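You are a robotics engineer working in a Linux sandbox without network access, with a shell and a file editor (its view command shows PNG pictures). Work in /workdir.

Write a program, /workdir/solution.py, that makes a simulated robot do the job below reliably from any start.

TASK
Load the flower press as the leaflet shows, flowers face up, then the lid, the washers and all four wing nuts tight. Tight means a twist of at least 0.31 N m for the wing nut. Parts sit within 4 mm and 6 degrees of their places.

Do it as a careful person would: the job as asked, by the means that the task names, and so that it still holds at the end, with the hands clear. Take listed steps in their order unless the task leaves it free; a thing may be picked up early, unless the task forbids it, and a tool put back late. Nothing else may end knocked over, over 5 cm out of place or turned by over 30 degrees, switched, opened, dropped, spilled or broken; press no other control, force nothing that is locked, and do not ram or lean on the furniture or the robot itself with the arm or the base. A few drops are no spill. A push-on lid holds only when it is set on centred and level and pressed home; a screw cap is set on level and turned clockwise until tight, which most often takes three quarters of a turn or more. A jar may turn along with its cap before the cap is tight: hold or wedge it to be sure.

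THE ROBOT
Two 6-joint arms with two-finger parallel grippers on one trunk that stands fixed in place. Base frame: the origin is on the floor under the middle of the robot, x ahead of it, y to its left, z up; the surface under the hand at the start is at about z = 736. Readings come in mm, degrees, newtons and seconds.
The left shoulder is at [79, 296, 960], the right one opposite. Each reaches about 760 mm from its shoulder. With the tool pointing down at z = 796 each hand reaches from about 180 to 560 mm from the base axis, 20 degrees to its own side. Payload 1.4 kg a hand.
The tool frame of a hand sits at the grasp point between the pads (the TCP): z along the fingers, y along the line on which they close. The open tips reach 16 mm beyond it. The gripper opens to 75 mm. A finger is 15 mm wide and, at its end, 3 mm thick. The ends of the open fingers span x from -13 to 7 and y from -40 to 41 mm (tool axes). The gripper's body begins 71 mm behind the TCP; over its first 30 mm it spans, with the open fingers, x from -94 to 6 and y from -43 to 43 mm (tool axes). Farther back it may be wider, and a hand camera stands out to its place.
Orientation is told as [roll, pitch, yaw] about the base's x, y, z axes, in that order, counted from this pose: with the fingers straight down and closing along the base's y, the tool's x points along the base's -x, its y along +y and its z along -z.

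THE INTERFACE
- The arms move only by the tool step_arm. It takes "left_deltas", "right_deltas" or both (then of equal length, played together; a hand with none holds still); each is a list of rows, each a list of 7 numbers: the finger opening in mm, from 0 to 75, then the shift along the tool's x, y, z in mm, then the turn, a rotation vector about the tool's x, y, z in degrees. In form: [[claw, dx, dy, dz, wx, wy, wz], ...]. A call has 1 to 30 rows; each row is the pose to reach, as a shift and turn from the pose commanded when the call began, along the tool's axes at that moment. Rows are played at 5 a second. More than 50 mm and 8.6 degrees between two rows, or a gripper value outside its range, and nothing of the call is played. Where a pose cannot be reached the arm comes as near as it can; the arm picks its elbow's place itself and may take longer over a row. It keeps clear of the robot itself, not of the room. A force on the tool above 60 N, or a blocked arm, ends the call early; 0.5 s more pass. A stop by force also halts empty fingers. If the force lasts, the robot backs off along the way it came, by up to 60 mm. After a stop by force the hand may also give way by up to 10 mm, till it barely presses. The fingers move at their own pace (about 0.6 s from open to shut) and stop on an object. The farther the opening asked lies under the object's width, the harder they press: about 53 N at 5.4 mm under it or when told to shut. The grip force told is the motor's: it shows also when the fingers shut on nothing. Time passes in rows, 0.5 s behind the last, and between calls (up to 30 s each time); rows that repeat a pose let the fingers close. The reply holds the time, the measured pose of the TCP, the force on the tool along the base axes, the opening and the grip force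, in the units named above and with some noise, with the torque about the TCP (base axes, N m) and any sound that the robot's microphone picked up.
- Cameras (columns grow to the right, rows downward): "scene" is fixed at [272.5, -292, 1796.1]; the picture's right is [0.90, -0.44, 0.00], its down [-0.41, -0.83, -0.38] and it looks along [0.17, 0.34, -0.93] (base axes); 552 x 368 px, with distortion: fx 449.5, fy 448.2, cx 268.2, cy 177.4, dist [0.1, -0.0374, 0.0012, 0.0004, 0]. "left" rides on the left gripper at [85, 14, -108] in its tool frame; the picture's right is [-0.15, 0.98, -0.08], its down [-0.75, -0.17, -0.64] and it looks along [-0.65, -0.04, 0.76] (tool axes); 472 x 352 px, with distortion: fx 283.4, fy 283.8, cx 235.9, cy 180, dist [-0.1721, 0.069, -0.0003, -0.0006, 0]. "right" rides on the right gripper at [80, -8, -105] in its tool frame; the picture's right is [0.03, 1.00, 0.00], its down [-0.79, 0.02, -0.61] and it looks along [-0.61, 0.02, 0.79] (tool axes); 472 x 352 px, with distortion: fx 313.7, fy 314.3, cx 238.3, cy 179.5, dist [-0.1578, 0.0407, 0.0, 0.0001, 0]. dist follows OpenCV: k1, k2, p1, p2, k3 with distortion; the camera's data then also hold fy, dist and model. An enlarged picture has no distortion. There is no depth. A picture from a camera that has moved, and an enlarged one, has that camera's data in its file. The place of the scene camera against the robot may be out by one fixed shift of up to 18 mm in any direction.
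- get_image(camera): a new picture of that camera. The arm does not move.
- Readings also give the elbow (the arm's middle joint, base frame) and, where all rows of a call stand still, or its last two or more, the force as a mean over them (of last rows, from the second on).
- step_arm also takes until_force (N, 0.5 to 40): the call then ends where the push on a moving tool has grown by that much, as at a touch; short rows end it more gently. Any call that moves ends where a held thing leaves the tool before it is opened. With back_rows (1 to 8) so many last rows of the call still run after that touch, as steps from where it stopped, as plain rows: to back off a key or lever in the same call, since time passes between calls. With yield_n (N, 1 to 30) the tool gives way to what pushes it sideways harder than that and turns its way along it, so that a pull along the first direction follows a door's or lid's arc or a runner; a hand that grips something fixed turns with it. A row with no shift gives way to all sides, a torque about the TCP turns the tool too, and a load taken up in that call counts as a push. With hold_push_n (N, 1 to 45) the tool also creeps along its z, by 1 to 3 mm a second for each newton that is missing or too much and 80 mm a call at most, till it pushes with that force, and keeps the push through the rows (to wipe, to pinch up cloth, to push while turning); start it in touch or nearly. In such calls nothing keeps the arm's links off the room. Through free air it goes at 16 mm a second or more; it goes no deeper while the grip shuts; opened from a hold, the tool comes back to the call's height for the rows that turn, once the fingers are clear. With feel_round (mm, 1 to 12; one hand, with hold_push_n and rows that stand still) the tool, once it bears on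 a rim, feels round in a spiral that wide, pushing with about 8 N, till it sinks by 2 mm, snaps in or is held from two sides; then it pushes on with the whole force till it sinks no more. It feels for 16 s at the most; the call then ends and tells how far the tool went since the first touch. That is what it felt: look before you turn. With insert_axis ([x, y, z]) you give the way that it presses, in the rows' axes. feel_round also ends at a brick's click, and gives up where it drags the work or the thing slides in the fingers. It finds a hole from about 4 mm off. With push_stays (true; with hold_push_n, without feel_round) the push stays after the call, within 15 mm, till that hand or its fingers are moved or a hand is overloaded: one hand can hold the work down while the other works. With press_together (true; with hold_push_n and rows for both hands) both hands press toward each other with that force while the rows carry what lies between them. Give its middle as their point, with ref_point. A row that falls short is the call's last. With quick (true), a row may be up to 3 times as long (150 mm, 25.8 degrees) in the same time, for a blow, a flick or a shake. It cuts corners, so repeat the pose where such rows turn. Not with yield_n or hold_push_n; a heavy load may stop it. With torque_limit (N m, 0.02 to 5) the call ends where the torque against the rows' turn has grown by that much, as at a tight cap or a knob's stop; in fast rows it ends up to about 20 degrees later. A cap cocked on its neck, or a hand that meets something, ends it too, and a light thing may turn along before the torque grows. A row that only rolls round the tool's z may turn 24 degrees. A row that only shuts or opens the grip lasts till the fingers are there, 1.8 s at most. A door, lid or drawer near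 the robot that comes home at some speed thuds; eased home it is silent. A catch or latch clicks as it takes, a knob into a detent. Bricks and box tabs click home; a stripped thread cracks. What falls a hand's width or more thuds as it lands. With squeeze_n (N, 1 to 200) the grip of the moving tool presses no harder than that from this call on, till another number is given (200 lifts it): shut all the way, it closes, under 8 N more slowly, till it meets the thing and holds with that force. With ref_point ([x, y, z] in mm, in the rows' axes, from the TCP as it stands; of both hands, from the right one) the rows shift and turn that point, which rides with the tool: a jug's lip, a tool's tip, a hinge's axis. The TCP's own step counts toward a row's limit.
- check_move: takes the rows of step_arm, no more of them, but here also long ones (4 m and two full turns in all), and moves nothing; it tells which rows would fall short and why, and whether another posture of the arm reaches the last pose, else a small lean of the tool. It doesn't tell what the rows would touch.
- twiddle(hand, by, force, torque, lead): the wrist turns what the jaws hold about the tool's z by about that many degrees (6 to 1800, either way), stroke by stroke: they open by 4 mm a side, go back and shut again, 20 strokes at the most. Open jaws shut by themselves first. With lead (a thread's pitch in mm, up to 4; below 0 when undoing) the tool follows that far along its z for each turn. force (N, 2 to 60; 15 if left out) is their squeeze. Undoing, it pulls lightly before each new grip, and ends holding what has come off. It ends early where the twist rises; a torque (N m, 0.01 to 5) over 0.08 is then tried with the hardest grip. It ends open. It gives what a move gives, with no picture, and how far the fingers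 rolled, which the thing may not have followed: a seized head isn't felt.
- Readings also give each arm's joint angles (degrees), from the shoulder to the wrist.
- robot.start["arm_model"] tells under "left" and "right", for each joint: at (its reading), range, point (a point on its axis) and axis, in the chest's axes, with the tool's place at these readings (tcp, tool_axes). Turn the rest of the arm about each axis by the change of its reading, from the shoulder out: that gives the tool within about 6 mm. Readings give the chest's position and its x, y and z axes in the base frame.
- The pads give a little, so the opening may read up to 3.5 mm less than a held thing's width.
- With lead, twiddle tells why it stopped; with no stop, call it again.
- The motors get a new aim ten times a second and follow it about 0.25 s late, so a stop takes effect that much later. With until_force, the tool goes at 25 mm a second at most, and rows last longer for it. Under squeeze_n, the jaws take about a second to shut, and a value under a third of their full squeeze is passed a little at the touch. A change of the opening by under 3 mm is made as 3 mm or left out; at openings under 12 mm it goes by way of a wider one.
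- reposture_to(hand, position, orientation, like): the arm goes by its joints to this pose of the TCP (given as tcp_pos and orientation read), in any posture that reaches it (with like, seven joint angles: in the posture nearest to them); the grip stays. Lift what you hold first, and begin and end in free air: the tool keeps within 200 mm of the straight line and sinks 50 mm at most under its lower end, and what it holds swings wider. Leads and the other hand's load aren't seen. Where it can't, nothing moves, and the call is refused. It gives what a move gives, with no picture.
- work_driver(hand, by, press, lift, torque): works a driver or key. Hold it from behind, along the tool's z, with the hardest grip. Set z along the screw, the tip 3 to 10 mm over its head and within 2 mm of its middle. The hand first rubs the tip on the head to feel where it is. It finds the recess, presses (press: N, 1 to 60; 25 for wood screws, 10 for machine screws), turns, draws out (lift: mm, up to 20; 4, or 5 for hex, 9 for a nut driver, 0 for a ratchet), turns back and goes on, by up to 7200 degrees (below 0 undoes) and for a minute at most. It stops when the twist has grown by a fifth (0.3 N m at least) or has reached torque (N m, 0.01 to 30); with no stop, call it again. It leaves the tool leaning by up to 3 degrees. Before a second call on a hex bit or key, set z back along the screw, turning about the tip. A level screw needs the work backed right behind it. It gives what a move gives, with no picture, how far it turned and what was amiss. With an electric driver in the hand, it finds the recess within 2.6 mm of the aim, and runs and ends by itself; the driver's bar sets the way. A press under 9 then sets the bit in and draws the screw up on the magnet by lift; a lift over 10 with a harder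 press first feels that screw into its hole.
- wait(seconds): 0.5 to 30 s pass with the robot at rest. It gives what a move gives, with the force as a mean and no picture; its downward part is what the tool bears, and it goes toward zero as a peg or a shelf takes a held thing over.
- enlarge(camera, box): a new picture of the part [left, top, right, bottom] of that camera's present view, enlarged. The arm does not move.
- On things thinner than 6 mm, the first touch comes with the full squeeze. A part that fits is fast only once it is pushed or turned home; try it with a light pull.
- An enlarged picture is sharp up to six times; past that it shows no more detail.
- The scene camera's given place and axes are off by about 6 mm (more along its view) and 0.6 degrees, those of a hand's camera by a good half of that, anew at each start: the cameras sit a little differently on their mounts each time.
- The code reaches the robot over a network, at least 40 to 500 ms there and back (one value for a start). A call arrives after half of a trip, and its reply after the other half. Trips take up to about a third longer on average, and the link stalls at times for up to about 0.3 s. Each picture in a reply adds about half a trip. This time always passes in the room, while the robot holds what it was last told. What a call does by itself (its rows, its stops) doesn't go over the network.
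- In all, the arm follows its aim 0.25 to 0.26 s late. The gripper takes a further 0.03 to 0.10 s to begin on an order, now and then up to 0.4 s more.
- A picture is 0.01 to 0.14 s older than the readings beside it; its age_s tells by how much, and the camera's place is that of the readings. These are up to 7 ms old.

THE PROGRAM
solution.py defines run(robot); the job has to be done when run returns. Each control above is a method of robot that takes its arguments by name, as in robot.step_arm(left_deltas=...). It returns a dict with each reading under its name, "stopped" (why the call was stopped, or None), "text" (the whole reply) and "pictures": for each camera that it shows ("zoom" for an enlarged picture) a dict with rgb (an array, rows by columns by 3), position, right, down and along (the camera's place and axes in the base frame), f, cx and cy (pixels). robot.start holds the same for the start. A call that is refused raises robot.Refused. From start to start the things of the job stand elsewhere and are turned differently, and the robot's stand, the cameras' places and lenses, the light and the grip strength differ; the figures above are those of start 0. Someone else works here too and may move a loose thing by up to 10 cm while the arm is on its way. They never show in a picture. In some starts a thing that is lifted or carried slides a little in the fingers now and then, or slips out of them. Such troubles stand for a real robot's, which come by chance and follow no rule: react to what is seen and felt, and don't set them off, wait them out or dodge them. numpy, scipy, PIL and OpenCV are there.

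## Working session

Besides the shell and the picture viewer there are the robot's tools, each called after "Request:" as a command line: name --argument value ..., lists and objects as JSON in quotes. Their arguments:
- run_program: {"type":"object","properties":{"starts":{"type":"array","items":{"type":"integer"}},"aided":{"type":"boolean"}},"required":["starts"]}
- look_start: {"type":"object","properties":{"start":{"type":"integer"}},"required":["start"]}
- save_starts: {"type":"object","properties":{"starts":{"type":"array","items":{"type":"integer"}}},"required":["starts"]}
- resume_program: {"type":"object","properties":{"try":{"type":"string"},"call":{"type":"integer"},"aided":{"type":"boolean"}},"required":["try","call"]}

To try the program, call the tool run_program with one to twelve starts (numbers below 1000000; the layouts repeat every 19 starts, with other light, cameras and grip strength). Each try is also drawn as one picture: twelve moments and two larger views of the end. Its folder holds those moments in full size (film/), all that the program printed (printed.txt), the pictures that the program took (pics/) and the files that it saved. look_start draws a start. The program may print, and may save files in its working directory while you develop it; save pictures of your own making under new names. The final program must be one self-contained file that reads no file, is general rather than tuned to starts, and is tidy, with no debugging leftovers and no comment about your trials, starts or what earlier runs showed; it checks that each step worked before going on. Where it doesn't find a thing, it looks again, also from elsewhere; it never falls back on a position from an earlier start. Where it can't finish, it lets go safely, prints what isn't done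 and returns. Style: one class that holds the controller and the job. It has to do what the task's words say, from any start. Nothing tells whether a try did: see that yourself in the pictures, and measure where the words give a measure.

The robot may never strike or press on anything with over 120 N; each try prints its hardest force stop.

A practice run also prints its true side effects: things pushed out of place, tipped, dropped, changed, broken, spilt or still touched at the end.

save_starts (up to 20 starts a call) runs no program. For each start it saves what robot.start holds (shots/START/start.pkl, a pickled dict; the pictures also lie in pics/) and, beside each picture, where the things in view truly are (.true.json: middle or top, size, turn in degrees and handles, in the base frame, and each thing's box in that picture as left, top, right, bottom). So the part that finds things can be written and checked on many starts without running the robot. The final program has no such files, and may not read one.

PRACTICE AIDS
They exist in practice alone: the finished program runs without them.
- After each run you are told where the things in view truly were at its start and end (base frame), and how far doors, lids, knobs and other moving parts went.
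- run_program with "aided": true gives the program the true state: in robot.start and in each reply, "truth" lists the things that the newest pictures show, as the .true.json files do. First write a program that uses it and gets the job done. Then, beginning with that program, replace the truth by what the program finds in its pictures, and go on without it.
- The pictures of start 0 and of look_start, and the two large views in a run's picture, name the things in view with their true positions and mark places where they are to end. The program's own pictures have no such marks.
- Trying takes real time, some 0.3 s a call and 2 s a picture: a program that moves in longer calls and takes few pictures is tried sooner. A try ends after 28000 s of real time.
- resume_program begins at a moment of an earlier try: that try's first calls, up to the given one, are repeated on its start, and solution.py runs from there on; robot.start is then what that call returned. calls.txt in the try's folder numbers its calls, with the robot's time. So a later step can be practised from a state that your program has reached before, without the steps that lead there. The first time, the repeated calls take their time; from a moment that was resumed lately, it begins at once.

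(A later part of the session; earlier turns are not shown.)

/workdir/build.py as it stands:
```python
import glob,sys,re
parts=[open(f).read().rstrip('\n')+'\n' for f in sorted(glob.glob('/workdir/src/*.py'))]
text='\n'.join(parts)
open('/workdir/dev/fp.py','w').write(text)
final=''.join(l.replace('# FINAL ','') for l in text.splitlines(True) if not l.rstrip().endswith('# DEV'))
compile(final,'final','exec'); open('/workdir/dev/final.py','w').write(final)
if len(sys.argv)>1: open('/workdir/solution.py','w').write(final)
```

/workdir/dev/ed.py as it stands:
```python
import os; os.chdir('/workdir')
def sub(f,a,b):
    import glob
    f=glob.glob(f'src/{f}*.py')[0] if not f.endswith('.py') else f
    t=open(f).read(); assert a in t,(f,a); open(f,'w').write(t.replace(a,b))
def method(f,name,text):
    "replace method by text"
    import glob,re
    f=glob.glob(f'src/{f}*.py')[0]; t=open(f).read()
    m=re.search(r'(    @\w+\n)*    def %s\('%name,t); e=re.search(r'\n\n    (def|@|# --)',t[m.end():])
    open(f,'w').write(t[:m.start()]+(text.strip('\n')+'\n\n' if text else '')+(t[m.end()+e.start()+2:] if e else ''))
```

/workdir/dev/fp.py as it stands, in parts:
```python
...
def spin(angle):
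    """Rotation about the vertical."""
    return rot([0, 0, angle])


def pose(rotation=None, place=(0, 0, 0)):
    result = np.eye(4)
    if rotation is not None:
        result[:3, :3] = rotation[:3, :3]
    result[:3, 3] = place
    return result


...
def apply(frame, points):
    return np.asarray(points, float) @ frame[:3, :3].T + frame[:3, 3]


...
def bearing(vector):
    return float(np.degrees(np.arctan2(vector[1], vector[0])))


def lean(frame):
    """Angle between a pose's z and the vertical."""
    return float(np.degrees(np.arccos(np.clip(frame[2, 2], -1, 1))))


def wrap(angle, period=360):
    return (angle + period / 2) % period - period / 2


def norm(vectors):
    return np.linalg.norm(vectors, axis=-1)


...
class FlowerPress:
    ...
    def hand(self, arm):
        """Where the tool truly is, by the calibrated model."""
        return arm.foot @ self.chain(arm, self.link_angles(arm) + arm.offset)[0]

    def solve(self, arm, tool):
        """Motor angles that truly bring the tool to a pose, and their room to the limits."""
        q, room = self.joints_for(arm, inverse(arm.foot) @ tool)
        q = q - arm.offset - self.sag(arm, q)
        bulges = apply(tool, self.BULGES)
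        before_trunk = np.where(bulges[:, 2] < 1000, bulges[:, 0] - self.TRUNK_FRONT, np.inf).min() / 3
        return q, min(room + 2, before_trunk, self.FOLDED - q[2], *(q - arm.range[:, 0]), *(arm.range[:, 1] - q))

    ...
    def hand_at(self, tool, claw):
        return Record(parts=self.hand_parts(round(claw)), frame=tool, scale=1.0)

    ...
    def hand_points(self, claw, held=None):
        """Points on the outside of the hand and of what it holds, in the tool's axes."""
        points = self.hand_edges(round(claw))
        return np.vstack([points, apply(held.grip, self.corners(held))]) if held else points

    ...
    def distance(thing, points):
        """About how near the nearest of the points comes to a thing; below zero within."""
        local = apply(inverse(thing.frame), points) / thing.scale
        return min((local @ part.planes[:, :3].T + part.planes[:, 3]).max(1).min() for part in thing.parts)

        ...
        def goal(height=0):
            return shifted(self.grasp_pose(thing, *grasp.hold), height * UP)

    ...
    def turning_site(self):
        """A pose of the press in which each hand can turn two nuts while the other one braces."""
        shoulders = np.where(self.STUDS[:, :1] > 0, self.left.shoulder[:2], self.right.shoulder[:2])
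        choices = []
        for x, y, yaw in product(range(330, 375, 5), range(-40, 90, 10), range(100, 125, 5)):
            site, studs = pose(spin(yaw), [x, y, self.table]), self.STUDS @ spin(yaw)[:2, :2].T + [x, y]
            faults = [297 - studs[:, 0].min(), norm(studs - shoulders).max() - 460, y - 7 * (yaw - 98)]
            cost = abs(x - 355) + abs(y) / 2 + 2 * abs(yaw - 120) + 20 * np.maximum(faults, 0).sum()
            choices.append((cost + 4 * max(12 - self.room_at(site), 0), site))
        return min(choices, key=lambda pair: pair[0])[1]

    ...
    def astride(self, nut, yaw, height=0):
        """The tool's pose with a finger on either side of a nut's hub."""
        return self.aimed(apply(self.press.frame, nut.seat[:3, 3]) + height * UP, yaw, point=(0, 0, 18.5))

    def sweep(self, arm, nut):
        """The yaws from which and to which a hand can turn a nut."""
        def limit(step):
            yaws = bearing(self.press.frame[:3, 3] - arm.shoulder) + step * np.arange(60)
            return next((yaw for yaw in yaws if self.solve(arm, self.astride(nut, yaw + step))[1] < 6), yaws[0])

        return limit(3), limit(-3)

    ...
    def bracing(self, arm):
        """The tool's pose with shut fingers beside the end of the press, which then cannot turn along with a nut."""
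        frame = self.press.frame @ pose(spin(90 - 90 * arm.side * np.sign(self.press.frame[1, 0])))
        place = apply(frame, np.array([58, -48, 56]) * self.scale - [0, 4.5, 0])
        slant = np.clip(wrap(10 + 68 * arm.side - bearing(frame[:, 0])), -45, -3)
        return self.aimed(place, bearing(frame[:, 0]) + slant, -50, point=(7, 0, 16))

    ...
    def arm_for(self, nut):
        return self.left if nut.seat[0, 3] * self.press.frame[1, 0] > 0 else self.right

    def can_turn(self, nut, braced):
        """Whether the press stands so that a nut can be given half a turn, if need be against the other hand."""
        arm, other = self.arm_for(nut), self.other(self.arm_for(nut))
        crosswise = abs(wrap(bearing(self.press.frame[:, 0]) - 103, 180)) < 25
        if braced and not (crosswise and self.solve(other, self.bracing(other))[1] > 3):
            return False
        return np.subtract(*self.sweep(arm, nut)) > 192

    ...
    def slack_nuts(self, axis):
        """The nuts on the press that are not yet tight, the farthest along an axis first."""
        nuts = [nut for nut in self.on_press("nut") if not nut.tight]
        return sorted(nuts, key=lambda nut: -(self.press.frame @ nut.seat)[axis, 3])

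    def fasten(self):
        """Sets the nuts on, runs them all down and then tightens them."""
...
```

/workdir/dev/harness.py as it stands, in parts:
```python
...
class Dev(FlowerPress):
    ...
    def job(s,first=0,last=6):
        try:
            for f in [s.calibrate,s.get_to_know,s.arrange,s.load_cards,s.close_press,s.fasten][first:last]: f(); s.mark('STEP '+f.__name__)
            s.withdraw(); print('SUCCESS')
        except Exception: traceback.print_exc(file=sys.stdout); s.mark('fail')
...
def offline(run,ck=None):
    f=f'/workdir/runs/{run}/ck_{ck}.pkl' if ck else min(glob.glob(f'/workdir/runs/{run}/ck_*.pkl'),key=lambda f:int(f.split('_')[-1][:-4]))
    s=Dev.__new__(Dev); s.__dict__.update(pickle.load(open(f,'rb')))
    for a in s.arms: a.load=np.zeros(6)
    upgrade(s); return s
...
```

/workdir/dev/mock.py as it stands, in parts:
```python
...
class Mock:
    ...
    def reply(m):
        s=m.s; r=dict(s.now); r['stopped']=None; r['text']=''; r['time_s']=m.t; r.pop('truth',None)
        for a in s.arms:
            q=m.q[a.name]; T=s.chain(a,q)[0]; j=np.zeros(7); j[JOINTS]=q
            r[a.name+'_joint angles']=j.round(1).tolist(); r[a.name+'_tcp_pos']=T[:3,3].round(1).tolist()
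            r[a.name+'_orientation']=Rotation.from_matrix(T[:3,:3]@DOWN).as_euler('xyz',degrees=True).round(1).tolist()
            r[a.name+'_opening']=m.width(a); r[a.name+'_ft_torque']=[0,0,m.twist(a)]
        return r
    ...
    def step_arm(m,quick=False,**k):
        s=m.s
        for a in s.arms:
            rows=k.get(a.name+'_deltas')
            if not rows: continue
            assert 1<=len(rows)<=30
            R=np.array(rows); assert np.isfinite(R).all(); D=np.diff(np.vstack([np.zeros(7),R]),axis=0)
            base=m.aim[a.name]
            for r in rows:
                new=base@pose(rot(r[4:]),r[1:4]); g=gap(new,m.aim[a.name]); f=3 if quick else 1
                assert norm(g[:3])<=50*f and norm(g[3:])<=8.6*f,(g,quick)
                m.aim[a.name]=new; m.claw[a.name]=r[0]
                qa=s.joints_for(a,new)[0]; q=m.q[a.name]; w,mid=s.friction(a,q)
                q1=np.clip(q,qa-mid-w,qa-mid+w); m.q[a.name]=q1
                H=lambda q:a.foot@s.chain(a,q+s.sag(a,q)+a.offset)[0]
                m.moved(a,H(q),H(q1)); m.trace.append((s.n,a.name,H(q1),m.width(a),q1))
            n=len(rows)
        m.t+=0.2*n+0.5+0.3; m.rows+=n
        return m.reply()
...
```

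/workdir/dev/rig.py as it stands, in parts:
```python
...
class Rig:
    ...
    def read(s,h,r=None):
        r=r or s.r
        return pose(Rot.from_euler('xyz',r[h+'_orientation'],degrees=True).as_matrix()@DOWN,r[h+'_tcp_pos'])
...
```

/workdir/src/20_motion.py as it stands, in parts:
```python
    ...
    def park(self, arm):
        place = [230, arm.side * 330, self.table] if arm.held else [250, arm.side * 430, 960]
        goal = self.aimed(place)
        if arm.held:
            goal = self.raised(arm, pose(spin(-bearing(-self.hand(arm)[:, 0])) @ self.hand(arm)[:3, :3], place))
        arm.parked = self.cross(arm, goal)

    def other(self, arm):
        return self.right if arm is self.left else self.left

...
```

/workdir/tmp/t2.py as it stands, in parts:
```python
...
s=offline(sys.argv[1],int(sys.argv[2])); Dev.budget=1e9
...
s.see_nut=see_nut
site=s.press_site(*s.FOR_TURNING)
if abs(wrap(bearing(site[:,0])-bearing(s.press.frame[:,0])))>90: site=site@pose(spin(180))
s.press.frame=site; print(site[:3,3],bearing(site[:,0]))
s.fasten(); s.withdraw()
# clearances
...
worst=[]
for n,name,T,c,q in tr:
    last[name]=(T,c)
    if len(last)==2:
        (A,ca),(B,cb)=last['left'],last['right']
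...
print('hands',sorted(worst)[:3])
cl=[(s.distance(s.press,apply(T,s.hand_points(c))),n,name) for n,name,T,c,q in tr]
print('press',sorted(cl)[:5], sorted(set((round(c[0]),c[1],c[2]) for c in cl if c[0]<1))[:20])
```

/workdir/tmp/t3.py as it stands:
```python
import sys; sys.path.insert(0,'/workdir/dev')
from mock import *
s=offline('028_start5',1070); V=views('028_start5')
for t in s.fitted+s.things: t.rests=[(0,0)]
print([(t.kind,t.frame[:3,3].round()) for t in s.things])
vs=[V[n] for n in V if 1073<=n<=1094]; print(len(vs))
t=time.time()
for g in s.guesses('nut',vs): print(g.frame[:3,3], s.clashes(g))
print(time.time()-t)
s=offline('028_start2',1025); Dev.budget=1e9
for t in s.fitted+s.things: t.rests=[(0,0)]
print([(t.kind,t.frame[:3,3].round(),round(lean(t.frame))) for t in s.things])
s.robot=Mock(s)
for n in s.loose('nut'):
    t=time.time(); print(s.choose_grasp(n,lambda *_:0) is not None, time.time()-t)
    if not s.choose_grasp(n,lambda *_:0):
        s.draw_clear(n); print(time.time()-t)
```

```bash
cd /workdir && python3 - <<'E'
t=open('tmp/t2.py').read()
a=t.index('site=s.press_site'); b=t.index('s.fasten()')
t=t[:a]+'''frames={}
def drag(th,goal):
    for a in sorted(s.arms,key=lambda a:-lean(s.hand(a))): s.park(a)
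    s.press.frame=goal@pose(spin(float(sys.argv[3]))); print('DRAG',goal[:3,3],bearing(goal[:,0]),s.n); frames[s.n]=s.press.frame
frames[0]=s.press.frame
s.drag=drag; s.find_press=lambda:None; s.tell=lambda *a:None
'''+t[b:]
t=t.replace("cl=[(s.distance(s.press,apply(T,s.hand_points(c))),n,name) for n,name,T,c,q in tr]","cl=[]\nfor n,name,T,c,q in tr:\n    s.press.frame=frames[max(k for k in frames if k<n)]; cl.append((s.distance(s.press,apply(T,s.hand_points(c))),n,name))")
open('tmp/t2.py','w').write(t)
E
grep -h '^CK nut' runs/029_start9/log.txt; python3 tmp/t2.py 029_start0 1232 0 | grep -v '^   turned\|^see' | cut -c1-400 | tail -50
```

```text
CK nut 1052 t=1562 real=2212
CK nut 1086 t=1608 real=2270
CK nut 1121 t=1657 real=2334
CK nut 1162 t=1707 real=2401
  [1401 step_arm] ['']
  [1402 step_arm] ['']
  [1403 step_arm] ['']
  [1404 step_arm] ['']
  [1405 step_arm] ['']
  hub 12.4 22 1405
  [1406 step_arm] ['']
  [1407 step_arm] ['']
  [1408 step_arm] ['']
  [1409 step_arm] ['']
  [1410 step_arm] ['']
  [1411 step_arm] ['']
  [1412 step_arm] ['']
  hub 12.4 22 1412
  [1413 step_arm] ['']
  [1414 step_arm] ['']
  [1415 step_arm] ['']
  [1416 step_arm] ['']
  [1417 step_arm] ['']
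  [1418 step_arm] ['']
  [1419 step_arm] ['']
  hub 12.4 22 1419
  [1420 step_arm] ['']
  [1421 step_arm] ['']
  [1422 step_arm] ['']
  [1423 step_arm] ['']
  [1424 step_arm] ['']
  [1425 step_arm] ['']
  [1426 step_arm] ['']
  hub 12.4 22 1426
  [1427 step_arm] ['']
  [1428 step_arm] ['']
  [1429 step_arm] ['']
  [1430 step_arm] ['']
  [1431 step_arm] ['']
  [1432 step_arm] ['']
  [1433 step_arm] ['']
  hub 12.4 22 1433
  [1434 step_arm] ['']
  [1435 step_arm] ['']
  [1436 step_arm] ['']
  [1437 step_arm] ['']
  [1438 step_arm] ['']
  [1439 step_arm] ['']
  [1440 step_arm] ['']
  hub 12.4 22 1440
  [1441 step_arm] ['']
  [1442 step_arm] ['']
  [1443 step_arm] ['']
  [1444 step_arm] ['']Traceback (most recent call last):
  File "/workdir/tmp/t2.py", line 31, in <module>
    s.fasten(); s.withdraw()
    ~~~~~~~~^^
  File "/workdir/dev/fp.py", line 2165, in fasten
    self.run_down(nut)
    ~~~~~~~~~~~~~^^^^^
  File "/workdir/dev/fp.py", line 2076, in run_down
    raise RuntimeError("a wing nut does not go down its stud")
RuntimeError: a wing nut does not go down its stud
```

```bash
cd /workdir && sed -i "s/r\['text'\]=''/r['text']='time_s'/" dev/mock.py && python3 tmp/t2.py 029_start0 1232 0 2>&1 | cut -c1-200 | head -24
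```

```text
see 62.0
  hub 12.4 -51 1237
   turned -158 [ 1.31 -1.04  0.74 -0.2  -0.29  0.01] 0.0 [ 0.39 -0.63  0.12  0.    0.    0.05] [ 250.08 -429.88]
see 62.00002310249398
  hub 12.4 22 1244
   turned -158 [ 2.65  0.19  1.2   0.23 -0.75  0.01] 0.0 [ 0.39 -0.63  0.12  0.    0.    0.05] [ 250.08 -429.88]
see 62.00004409281869
  hub 12.4 22 1251
   turned -158 [ 2.65  0.19  1.2   0.23 -0.75  0.01] 0.0 [ 0.39 -0.63  0.12  0.    0.    0.05] [ 250.08 -429.88]
see 62.00006508316132
  hub 12.4 22 1258
   turned -158 [ 2.65  0.19  1.2   0.23 -0.75  0.01] 0.0 [ 0.39 -0.63  0.12  0.    0.    0.05] [ 250.08 -429.88]
see 62.00008607350455
  hub 12.4 22 1265
   turned -158 [ 2.65  0.19  1.2   0.23 -0.75  0.01] 0.0 [ 0.39 -0.63  0.12  0.    0.    0.05] [ 250.08 -429.88]
see 62.00010706384837
  hub 12.4 22 1272
   turned -158 [ 2.65  0.19  1.2   0.23 -0.75  0.01] 0.0 [ 0.39 -0.63  0.12  0.    0.    0.05] [ 250.08 -429.88]
see 62.00012805419278
  hub 12.4 22 1279
   turned -158 [ 2.65  0.19  1.2   0.23 -0.75  0.01] 0.0 [ 0.39 -0.63  0.12  0.    0.    0.05] [ 250.08 -429.88]
see 62.000149044537785
  hub 12.4 22 1286
   turned -158 [ 2.65  0.19  1.2   0.23 -0.75  0.01] 0.0 [ 0.39 -0.63  0.12  0.    0.    0.05] [ 250.08 -429.88]
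```

```bash
cd /workdir && sed 's/^s.fasten(); s.withdraw()/try: s.fasten()\nexcept RuntimeError: pass\nfor n,name,T,c,q in s.robot.trace:\n    if 1236<n<1242 and name=="left": print("TR",n,apply(T,(0,0,16)),round(bearing(-T[:,0])),c)\nprint("TR",[apply(s.press.frame,n.seat[:3,3]) for n in s.on_press("nut")]); sys.exit()/' tmp/t2.py > tmp/t3.py; python3 tmp/t3.py 029_start0 1232 0 2>&1 | grep ^TR
```

```text
TR 1237 [389.55  25.47 799.45] -51 12.4
TR 1237 [389.55  25.47 799.45] -51 12.4
TR 1237 [389.55  25.47 799.45] -51 12.4
TR 1237 [389.55  25.47 799.45] -51 12.4
TR 1238 [388.61  26.23 810.02] -51 12.4
TR 1238 [388.61  26.23 810.02] -51 12.4
TR 1238 [391.32  23.89 809.44] -51 12.4
TR 1239 [391.32  23.89 809.44] -51 0.0
TR 1239 [393.16  22.2  809.43] -63 0.0
TR 1239 [390.8   24.27 807.42] -75 0.0
TR 1239 [389.22  25.7  806.2 ] -87 0.0
TR 1239 [388.14  26.72 804.97] -99 0.0
TR 1239 [387.32  27.53 803.71] -111 0.0
TR 1239 [386.65  28.2  802.43] -123 0.0
TR 1239 [386.83  29.57 801.13] -134 0.0
TR 1239 [386.6   30.1  799.83] -146 0.0
TR 1239 [386.37  30.28 798.57] -158 0.0
TR 1239 [388.49  28.15 798.89] -158 0.0
TR 1239 [389.23  27.38 799.13] -158 0.0
TR 1239 [389.23  27.38 799.13] -158 0.0
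TR 1240 [380.13  30.7  787.64] -158 12.4
TR 1240 [380.13  30.7  787.64] -158 12.4
TR 1240 [382.51  31.3  788.85] -158 12.4
TR 1241 [382.51  31.3  788.85] -158 42.0
TR 1241 [382.51  31.3  788.85] -158 42.0
TR [array([343.44,  59.97, 799.86]), array([330.15, -57.56, 800.03]), array([390.23,  25.9 , 797.22]), array([283.19, -24.26, 799.85])]
```

```bash
cd /workdir && python3 - <<'E'
t=open('dev/mock.py').read()
t=t.replace("                qa=s.joints_for","                if len(k)==2 and 'left_deltas' in k and 'right_deltas' in k and r is not rows[-1]: continue\n                qa=s.joints_for")
open('dev/mock.py','w').write(t)
E
python3 tmp/t2.py 029_start0 1232 0 2>&1 | grep -v '^   turned\|^see' | cut -c1-600 | tr '\n' ';' | tail -c 3000; echo; python3 tmp/t2.py 029_start9 1162 3 > tmp/o.txt 2>&1; grep -v '^   turned\|^see' tmp/o.txt| cut -c1-600 | tr '\n' ';' | tail -c 3000; grep turned tmp/o.txt | tail -22 | cut -c1-150
```

```text
  hub 12.4 -51 1237;  hub 12.4 22 1244;  hub 12.4 22 1251;  hub 12.4 22 1258;MARK run_down 1263 1639.3000000000015;  hub 12.4 -51 1266;  hub 12.4 22 1273;  hub 12.4 22 1280;  hub 12.4 22 1287;MARK run_down 1292 1706.5000000000027;  hub 12.4 129 1297;  hub 12.4 101 1304;  hub 12.4 101 1311;  hub 12.4 101 1318;MARK run_down 1323 1782.1000000000038;DRAG [345.     0.   736.23] 105.00000000000001 1325;  hub 12.4 14 1329;  hub 12.4 103 1336;  hub 12.4 103 1343;  hub 12.4 103 1350;MARK run_down 1355 1857.9000000000049;  hub 12.4 73 1361;  hub 12.4 23 1373;  hub 12.4 23 1388;MARK tighten 1406 1968.300000000006;  hub 12.4 68 1409;  hub 12.4 14 1421;  hub 12.4 14 1436;MARK tighten 1454 2069.9000000000074;  hub 12.4 151 1461;  hub 12.4 100 1475;  hub 12.4 100 1494;MARK tighten 1503 2177.900000000008;  hub 12.4 103 1506;  hub 12.4 103 1517;  hub 12.4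 103 1530;  hub 12.4 103 1550;MARK tighten 1558 2292.9000000000087;hands [(np.float64(24.688776234420715), 1455), (np.float64(29.131911762941158), 1473), (np.float64(29.382542945574155), 1473)];press [(np.float64(-2.5197300986531843), 1299, 'right'), (np.float64(-2.4978292496448518), 1289, 'left'), (np.float64(-2.4937949689015255), 1275, 'left'), (np.float64(-2.4830724206049837), 1282, 'left'), (np.float64(-2.45791612444647), 1320, 'right')] [(-3, 1299, 'right'), (-2, 1239, 'left'), (-2, 1246, 'left'), (-2, 1253, 'left'), (-2, 1260, 'left'), (-2, 1268, 'left'), (-2, 1275, 'left'), (-2, 1282, 'left'), (-2, 1289, 'left'), (-2, 1299, 'right'), (-2, 1306, 'right'), (-2, 1313, 'right'), (-2, 1320, 'right'), (-2, 1331, 'right'), (-2, 1338, 'right'), (-2, 1345, 'right'), (-2, 1352, 'right');
  hub 12.4 -34 1167;  hub 12.4 25 1174;  hub 12.4 25 1181;  hub 12.4 25 1188;MARK run_down 1193 1780.8000000000009;  hub 12.4 -50 1196;  hub 12.4 22 1203;  hub 12.4 22 1210;  hub 12.4 22 1217;MARK run_down 1222 1849.000000000002;  hub 12.4 101 1227;  hub 12.4 106 1234;  hub 12.4 106 1241;  hub 12.4 106 1248;MARK run_down 1253 1924.8000000000031;  hub 12.4 130 1256;  hub 12.4 115 1263;  hub 12.4 115 1270;  hub 12.4 115 1277;MARK run_down 1282 1993.6000000000042;DRAG [355.     0.   744.43] 119.99999999999999 1284;  hub 12.4 -92 1290;  hub 12.4 15 1298;  hub 12.4 15 1309;  hub 12.4 15 1325;MARK tighten 1341 2123.2000000000044;  hub 12.4 78 1344;  hub 12.4 24 1356;  hub 12.4 24 1371;MARK tighten 1387 2221.600000000004;  hub 12.4 2 1394;  hub 12.4 105 1402;  hub 12.4 105 1415;  hub 12.4 105 1435;MARK tighten 1443 2342.6000000000045;  hub 12.4 -7 1446;  hub 12.4 105 1454;  hub 12.4 105 1465;  hub 12.4 105 1483;MARK tighten 1494 2448.8000000000047;hands [(np.float64(13.916660727652697), 1452), (np.float64(14.017123386198463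), 1463), (np.float64(14.163153286305697), 1481)];press [(np.float64(-2.808532025274495), 1258, 'right'), (np.float64(-2.7493254783100127), 1250, 'right'), (np.float64(-2.7488802682244895), 1243, 'right'), (np.float64(-2.748306833550828), 1236, 'right'), (np.float64(-2.7277511397645426), 1279, 'right')] [(-3, 1229, 'right'), (-3, 1236, 'right'), (-3, 1243, 'right'), (-3, 1250, 'right'), (-3, 1258, 'right'), (-3, 1265, 'right'), (-3, 1272, 'right'), (-3, 1279, 'right'), (-2, 1169, 'left'), (-2, 1176, 'left'), (-2, 1183, 'left'), (-2, 1190, 'left'), (-2, 1205, 'left'), (-2, 1212, 'left'), (-2, 1219, 'left'), (-2, 1229, 'right'), (-2, 1236, 'rig;   turned 66 [-0.21 -0.12 -0.08 -0.03  0.04 -0.08] 12.4 [-0.14  0.43 -0.22  0.    0.    0.06] [370.55  90.01]
   turned 27 [ 0.12  0.18 -0.01  0.03 -0.05 -0.02] 12.4 [-0.14  0.43 -0.22  0.    0.    0.08] [370.55  90.01]
   turned -11 [ 0.3   0.69  0.22  0.19 -0.06 -0.02] 12.4 [-0.14  0.43 -0.22  0.    0.    0.13] [370.55  90.01]
   turned -45 [ 0.73  0.91  0.41  0.24 -0.14 -0.06] 12.4 [-0.14  0.43 -0.22  0.    0.    0.18] [370.55  90.01]
   turned -75 [ 0.82  0.78  0.46  0.21 -0.17 -0.09] 12.4 [-0.14  0.43 -0.22  0.    0.    0.22] [370.55  90.01]
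   turned 77 [-0.08 -0.27 -0.12 -0.03  0.05 -0.03] 12.4 [-0.14  0.43 -0.22  0.    0.    0.25] [370.55  90.01]
   turned 52 [-0.   -0.12 -0.04 -0.    0.01 -0.06] 12.4 [-0.14  0.43 -0.22  0.    0.    0.29] [370.55  90.01]
   turned 28 [ 0.21  0.01 -0.03  0.02 -0.03 -0.02] 12.4 [-0.14  0.43 -0.22  0.    0.    0.32] [370.55  90.01]
   turned 8 [ 0.32  0.18  0.08  0.06 -0.05 -0.01] 12.4 [-0.14  0.43 -0.22  0.    0.    0.35] [370.55  90.01]
   turned -11 [ 0.51  0.25  0.14  0.1  -0.1   0.  ] 12.4 [-0.14  0.43 -0.22  0.    0.    0.37] [370.55  90.01]
   turned -29 [ 0.52  0.38  0.17  0.09 -0.11 -0.01] 12.4 [-0.14  0.43 -0.22  0.    0.    0.4 ] [370.55  90.01]
   turned -44 [ 0.72  0.39  0.27  0.12 -0.17 -0.07] 12.4 [-0.14  0.43 -0.22  0.    0.    0.42] [370.55  90.01]
   turned -58 [ 1.09  0.05  0.27  0.11 -0.16 -0.1 ] 12.4 [-0.14  0.43 -0.22  0.    0.    0.44] [370.55  90.01]
   turned -71 [ 0.91  0.48  0.28  0.12 -0.18 -0.06] 12.4 [-0.14  0.43 -0.22  0.    0.    0.45] [370.55  90.01]
   turned -75 [ 0.55  0.31  0.22  0.08 -0.12 -0.06] 12.4 [-0.14  0.43 -0.22  0.    0.    0.46] [370.55  90.01]
   turned 94 [-0.13 -0.   -0.13  0.    0.04 -0.04] 12.4 [-0.14  0.43 -0.22  0.    0.    0.47] [370.55  90.01]
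   turned 84 [-0.04 -0.04 -0.18  0.01  0.03  0.02] 12.4 [-0.14  0.43 -0.22  0.    0.    0.49] [370.55  90.01]
   turned 75 [-0.07 -0.02 -0.12  0.01  0.02  0.  ] 12.4 [-0.14  0.43 -0.22  0.    0.    0.5 ] [370.55  90.01]
   turned 67 [ 0.04  0.08 -0.08  0.02  0.01  0.04] 12.4 [-0.14  0.43 -0.22  0.    0.    0.51] [370.55  90.01]
   turned 59 [ 0.04 -0.05 -0.    0.01  0.01  0.01] 12.4 [-0.14  0.43 -0.22  0.    0.    0.54] [370.55  90.01]
   turned 53 [ 0.12  0.01 -0.06  0.02 -0.    0.03] 12.4 [-0.14  0.43 -0.22  0.    0.    0.73] [370.55  90.01]
   turned 47 [ 0.14  0.04 -0.01  0.03 -0.01  0.09] 12.4 [-0.14  0.43 -0.22  0.    0.    0.92] [370.55  90.01]
```

```bash
cd /workdir && cat > tmp/m5.py <<'E'
import sys; sys.path.insert(0,'/workdir/dev')
from harness import *
s=offline('029_start9',1162); print(s.scale)
for yaw in (80,90,100,110,120,128):
    s.press.frame=pose(spin(yaw),[350,0,s.table]); row=''
    for nut in s.slack_nuts(1):
        arm=s.arm_for(nut); o=s.other(arm); B=s.bracing(o); a,b=s.sweep(arm,nut); ds=[]
        hb=s.hand_at(B,0); pb=apply(B,s.hand_points(0))
        for y in np.arange(b,a+1,6):
            for h in (0,20):
                A=s.astride(nut,y,h); pa=apply(A,s.hand_points(42))
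                ds.append((min(s.distance(hb,pa),s.distance(s.hand_at(A,42),pb),norm(pa[:,None]-pb[None]).min()),y))
        row+=' | %s sweep %4.0f..%4.0f brace %3.0f clear %3.0f@%4.0f'%(arm.name[0],a,b,s.solve(o,B)[1],*min(ds))
    print(yaw,row)
E
python3 tmp/m5.py; grep -n "def hand_points" -B3 -A32 src/*.py | cut -d- -f3- | head -70
```

```text
0.9494549120098299
80  | l sweep   74..-157 brace -25 clear  22@-157 | l sweep   80..-154 brace -25 clear  22@-154 | r sweep  163.. -68 brace  29 clear  22@  28 | r sweep  157.. -74 brace  29 clear  22@  28
90  | l sweep   74..-160 brace  -5 clear  22@-142 | l sweep   80..-154 brace  -5 clear  22@-142 | r sweep  157.. -77 brace  29 clear  22@  31 | r sweep  163.. -71 brace  29 clear  22@  97
100  | l sweep   77..-154 brace  15 clear  22@-130 | l sweep   74..-160 brace  15 clear  22@-136 | r sweep  157.. -74 brace  31 clear  22@  40 | r sweep  160.. -71 brace  31 clear  26@  43
110  | l sweep   77..-154 brace  33 clear  22@-124 | l sweep   71..-163 brace  33 clear  22@-127 | r sweep  157.. -74 brace  32 clear  21@ 106 | r sweep  160.. -74 brace  32 clear  27@ 100
120  | l sweep   77..-157 brace  40 clear  22@-115 | l sweep   68..-163 brace  40 clear  22@-115 | r sweep  157.. -74 brace  32 clear  14@ -74 | r sweep  157.. -74 brace  32 clear  26@ 112
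128  | l sweep   77..-157 brace  33 clear  22@-103 | l sweep   68..-166 brace  33 clear  22@-106 | r sweep  157.. -74 brace  24 clear  11@ -68 | r sweep  157.. -74 brace  24 clear  27@  52
        side = np.vstack(side + body + [(6, claw / 2 + 27, -66), (-86, claw / 2 + 27, -66)])
        return np.vstack([side, side * [1, -1, 1]])

src/35_shapes.py:68:    def hand_points(self, claw, held=None):
        """Points on the outside of the hand and of what it holds, in the tool's axes."""
        points = self.hand_edges(round(claw))
        return np.vstack([points, apply(held.grip, self.corners(held))]) if held else points

    @staticmethod
    def corners(thing):
        return np.vstack([part.points for part in thing.parts]) * thing.scale

    @staticmethod
    def hides(thing, eye, points, margin):
        """Which points the thing, grown by a margin, hides from the eye."""
        local = apply(inverse(thing.frame), np.vstack([eye, points])) / thing.scale
        hidden = np.zeros(len(points), bool)
        for part in thing.parts:
            outside = local @ part.planes[:, :3].T + part.planes[:, 3] - margin
            fall = outside[0] - outside[1:] + 1e-9
            enters = np.where(fall > 0, outside[0] / fall, 0).max(1)
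            leaves = np.where(fall < 0, outside[0] / fall, 1).min(1)
            hidden |= np.maximum(enters, 0) < np.minimum(leaves, 1)
        return hidden

    def in_sight(self, view, points):
        """Which points lie in the picture and clear of the hand."""
        pixels = self.project(view, points)
        seen = ((pixels > 3) & (pixels < np.array(view.rgb.shape[1::-1]) - 4)).all(1)
        if view.tool is not None:
            seen &= ~self.hides(self.hand_at(view.tool, view.opening), view.frame[:3, 3], points, 1.0)
        return seen

    @staticmethod
    def outside(thing, places):
        """How far places lie outside a thing's footprint; below zero within."""
```

```bash
cd /workdir && python3 - <<'E'
import sys; sys.path.insert(0,'/workdir/dev')
from ed import *
sub('85','wrap(10 + 68 * arm.side - bearing(frame[:, 0]))','wrap((83 if arm is self.left else -58) - bearing(frame[:, 0]))')
sub('70','range(100, 125, 5)','range(100, 120, 5)')
sub('70','abs(yaw - 120)','abs(yaw - 115)')
sub('85','- 103, 180)) < 25','- 100, 180)) < 23')
E
python3 build.py && python3 tmp/m5.py && cat > solution.py <<'E'
import sys; sys.path.insert(0,'/workdir/dev')
from harness import *
def run(robot):
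    sys.stdout=open('log.txt','w',buffering=1); Dev.budget=8000; Dev(robot).job()
E
rm -f STOP; rm -rf src_033; cp -r src src_033
df -h /workdir | tail -1; du -sh runs
```

```text
0.9494549120098299
80  | l sweep   74..-157 brace -25 clear  22@-157 | l sweep   80..-154 brace -25 clear  22@-154 | r sweep  163.. -68 brace  29 clear  22@  28 | r sweep  157.. -74 brace  29 clear  22@  28
90  | l sweep   74..-160 brace  -5 clear  22@-142 | l sweep   80..-154 brace  -5 clear  22@-142 | r sweep  157.. -77 brace  21 clear  22@  37 | r sweep  163.. -71 brace  21 clear  22@  43
100  | l sweep   77..-154 brace  15 clear  22@-130 | l sweep   74..-160 brace  15 clear  22@-136 | r sweep  157.. -74 brace  23 clear  22@  40 | r sweep  160.. -71 brace  23 clear  23@  49
110  | l sweep   77..-154 brace  33 clear  22@-124 | l sweep   71..-163 brace  33 clear  22@-127 | r sweep  157.. -74 brace  24 clear  22@  46 | r sweep  160.. -74 brace  24 clear  26@  46
120  | l sweep   77..-157 brace  40 clear  22@-115 | l sweep   68..-163 brace  40 clear  22@-115 | r sweep  157.. -74 brace  24 clear  17@ -74 | r sweep  157.. -74 brace  24 clear  27@  58
128  | l sweep   77..-157 brace  33 clear  22@-103 | l sweep   68..-166 brace  33 clear  22@-106 | r sweep  157.. -74 brace  24 clear  11@ -68 | r sweep  157.. -74 brace  24 clear  27@  52
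/dev/vda        252G  7.1G   75G   9% /
5.6G	runs
```

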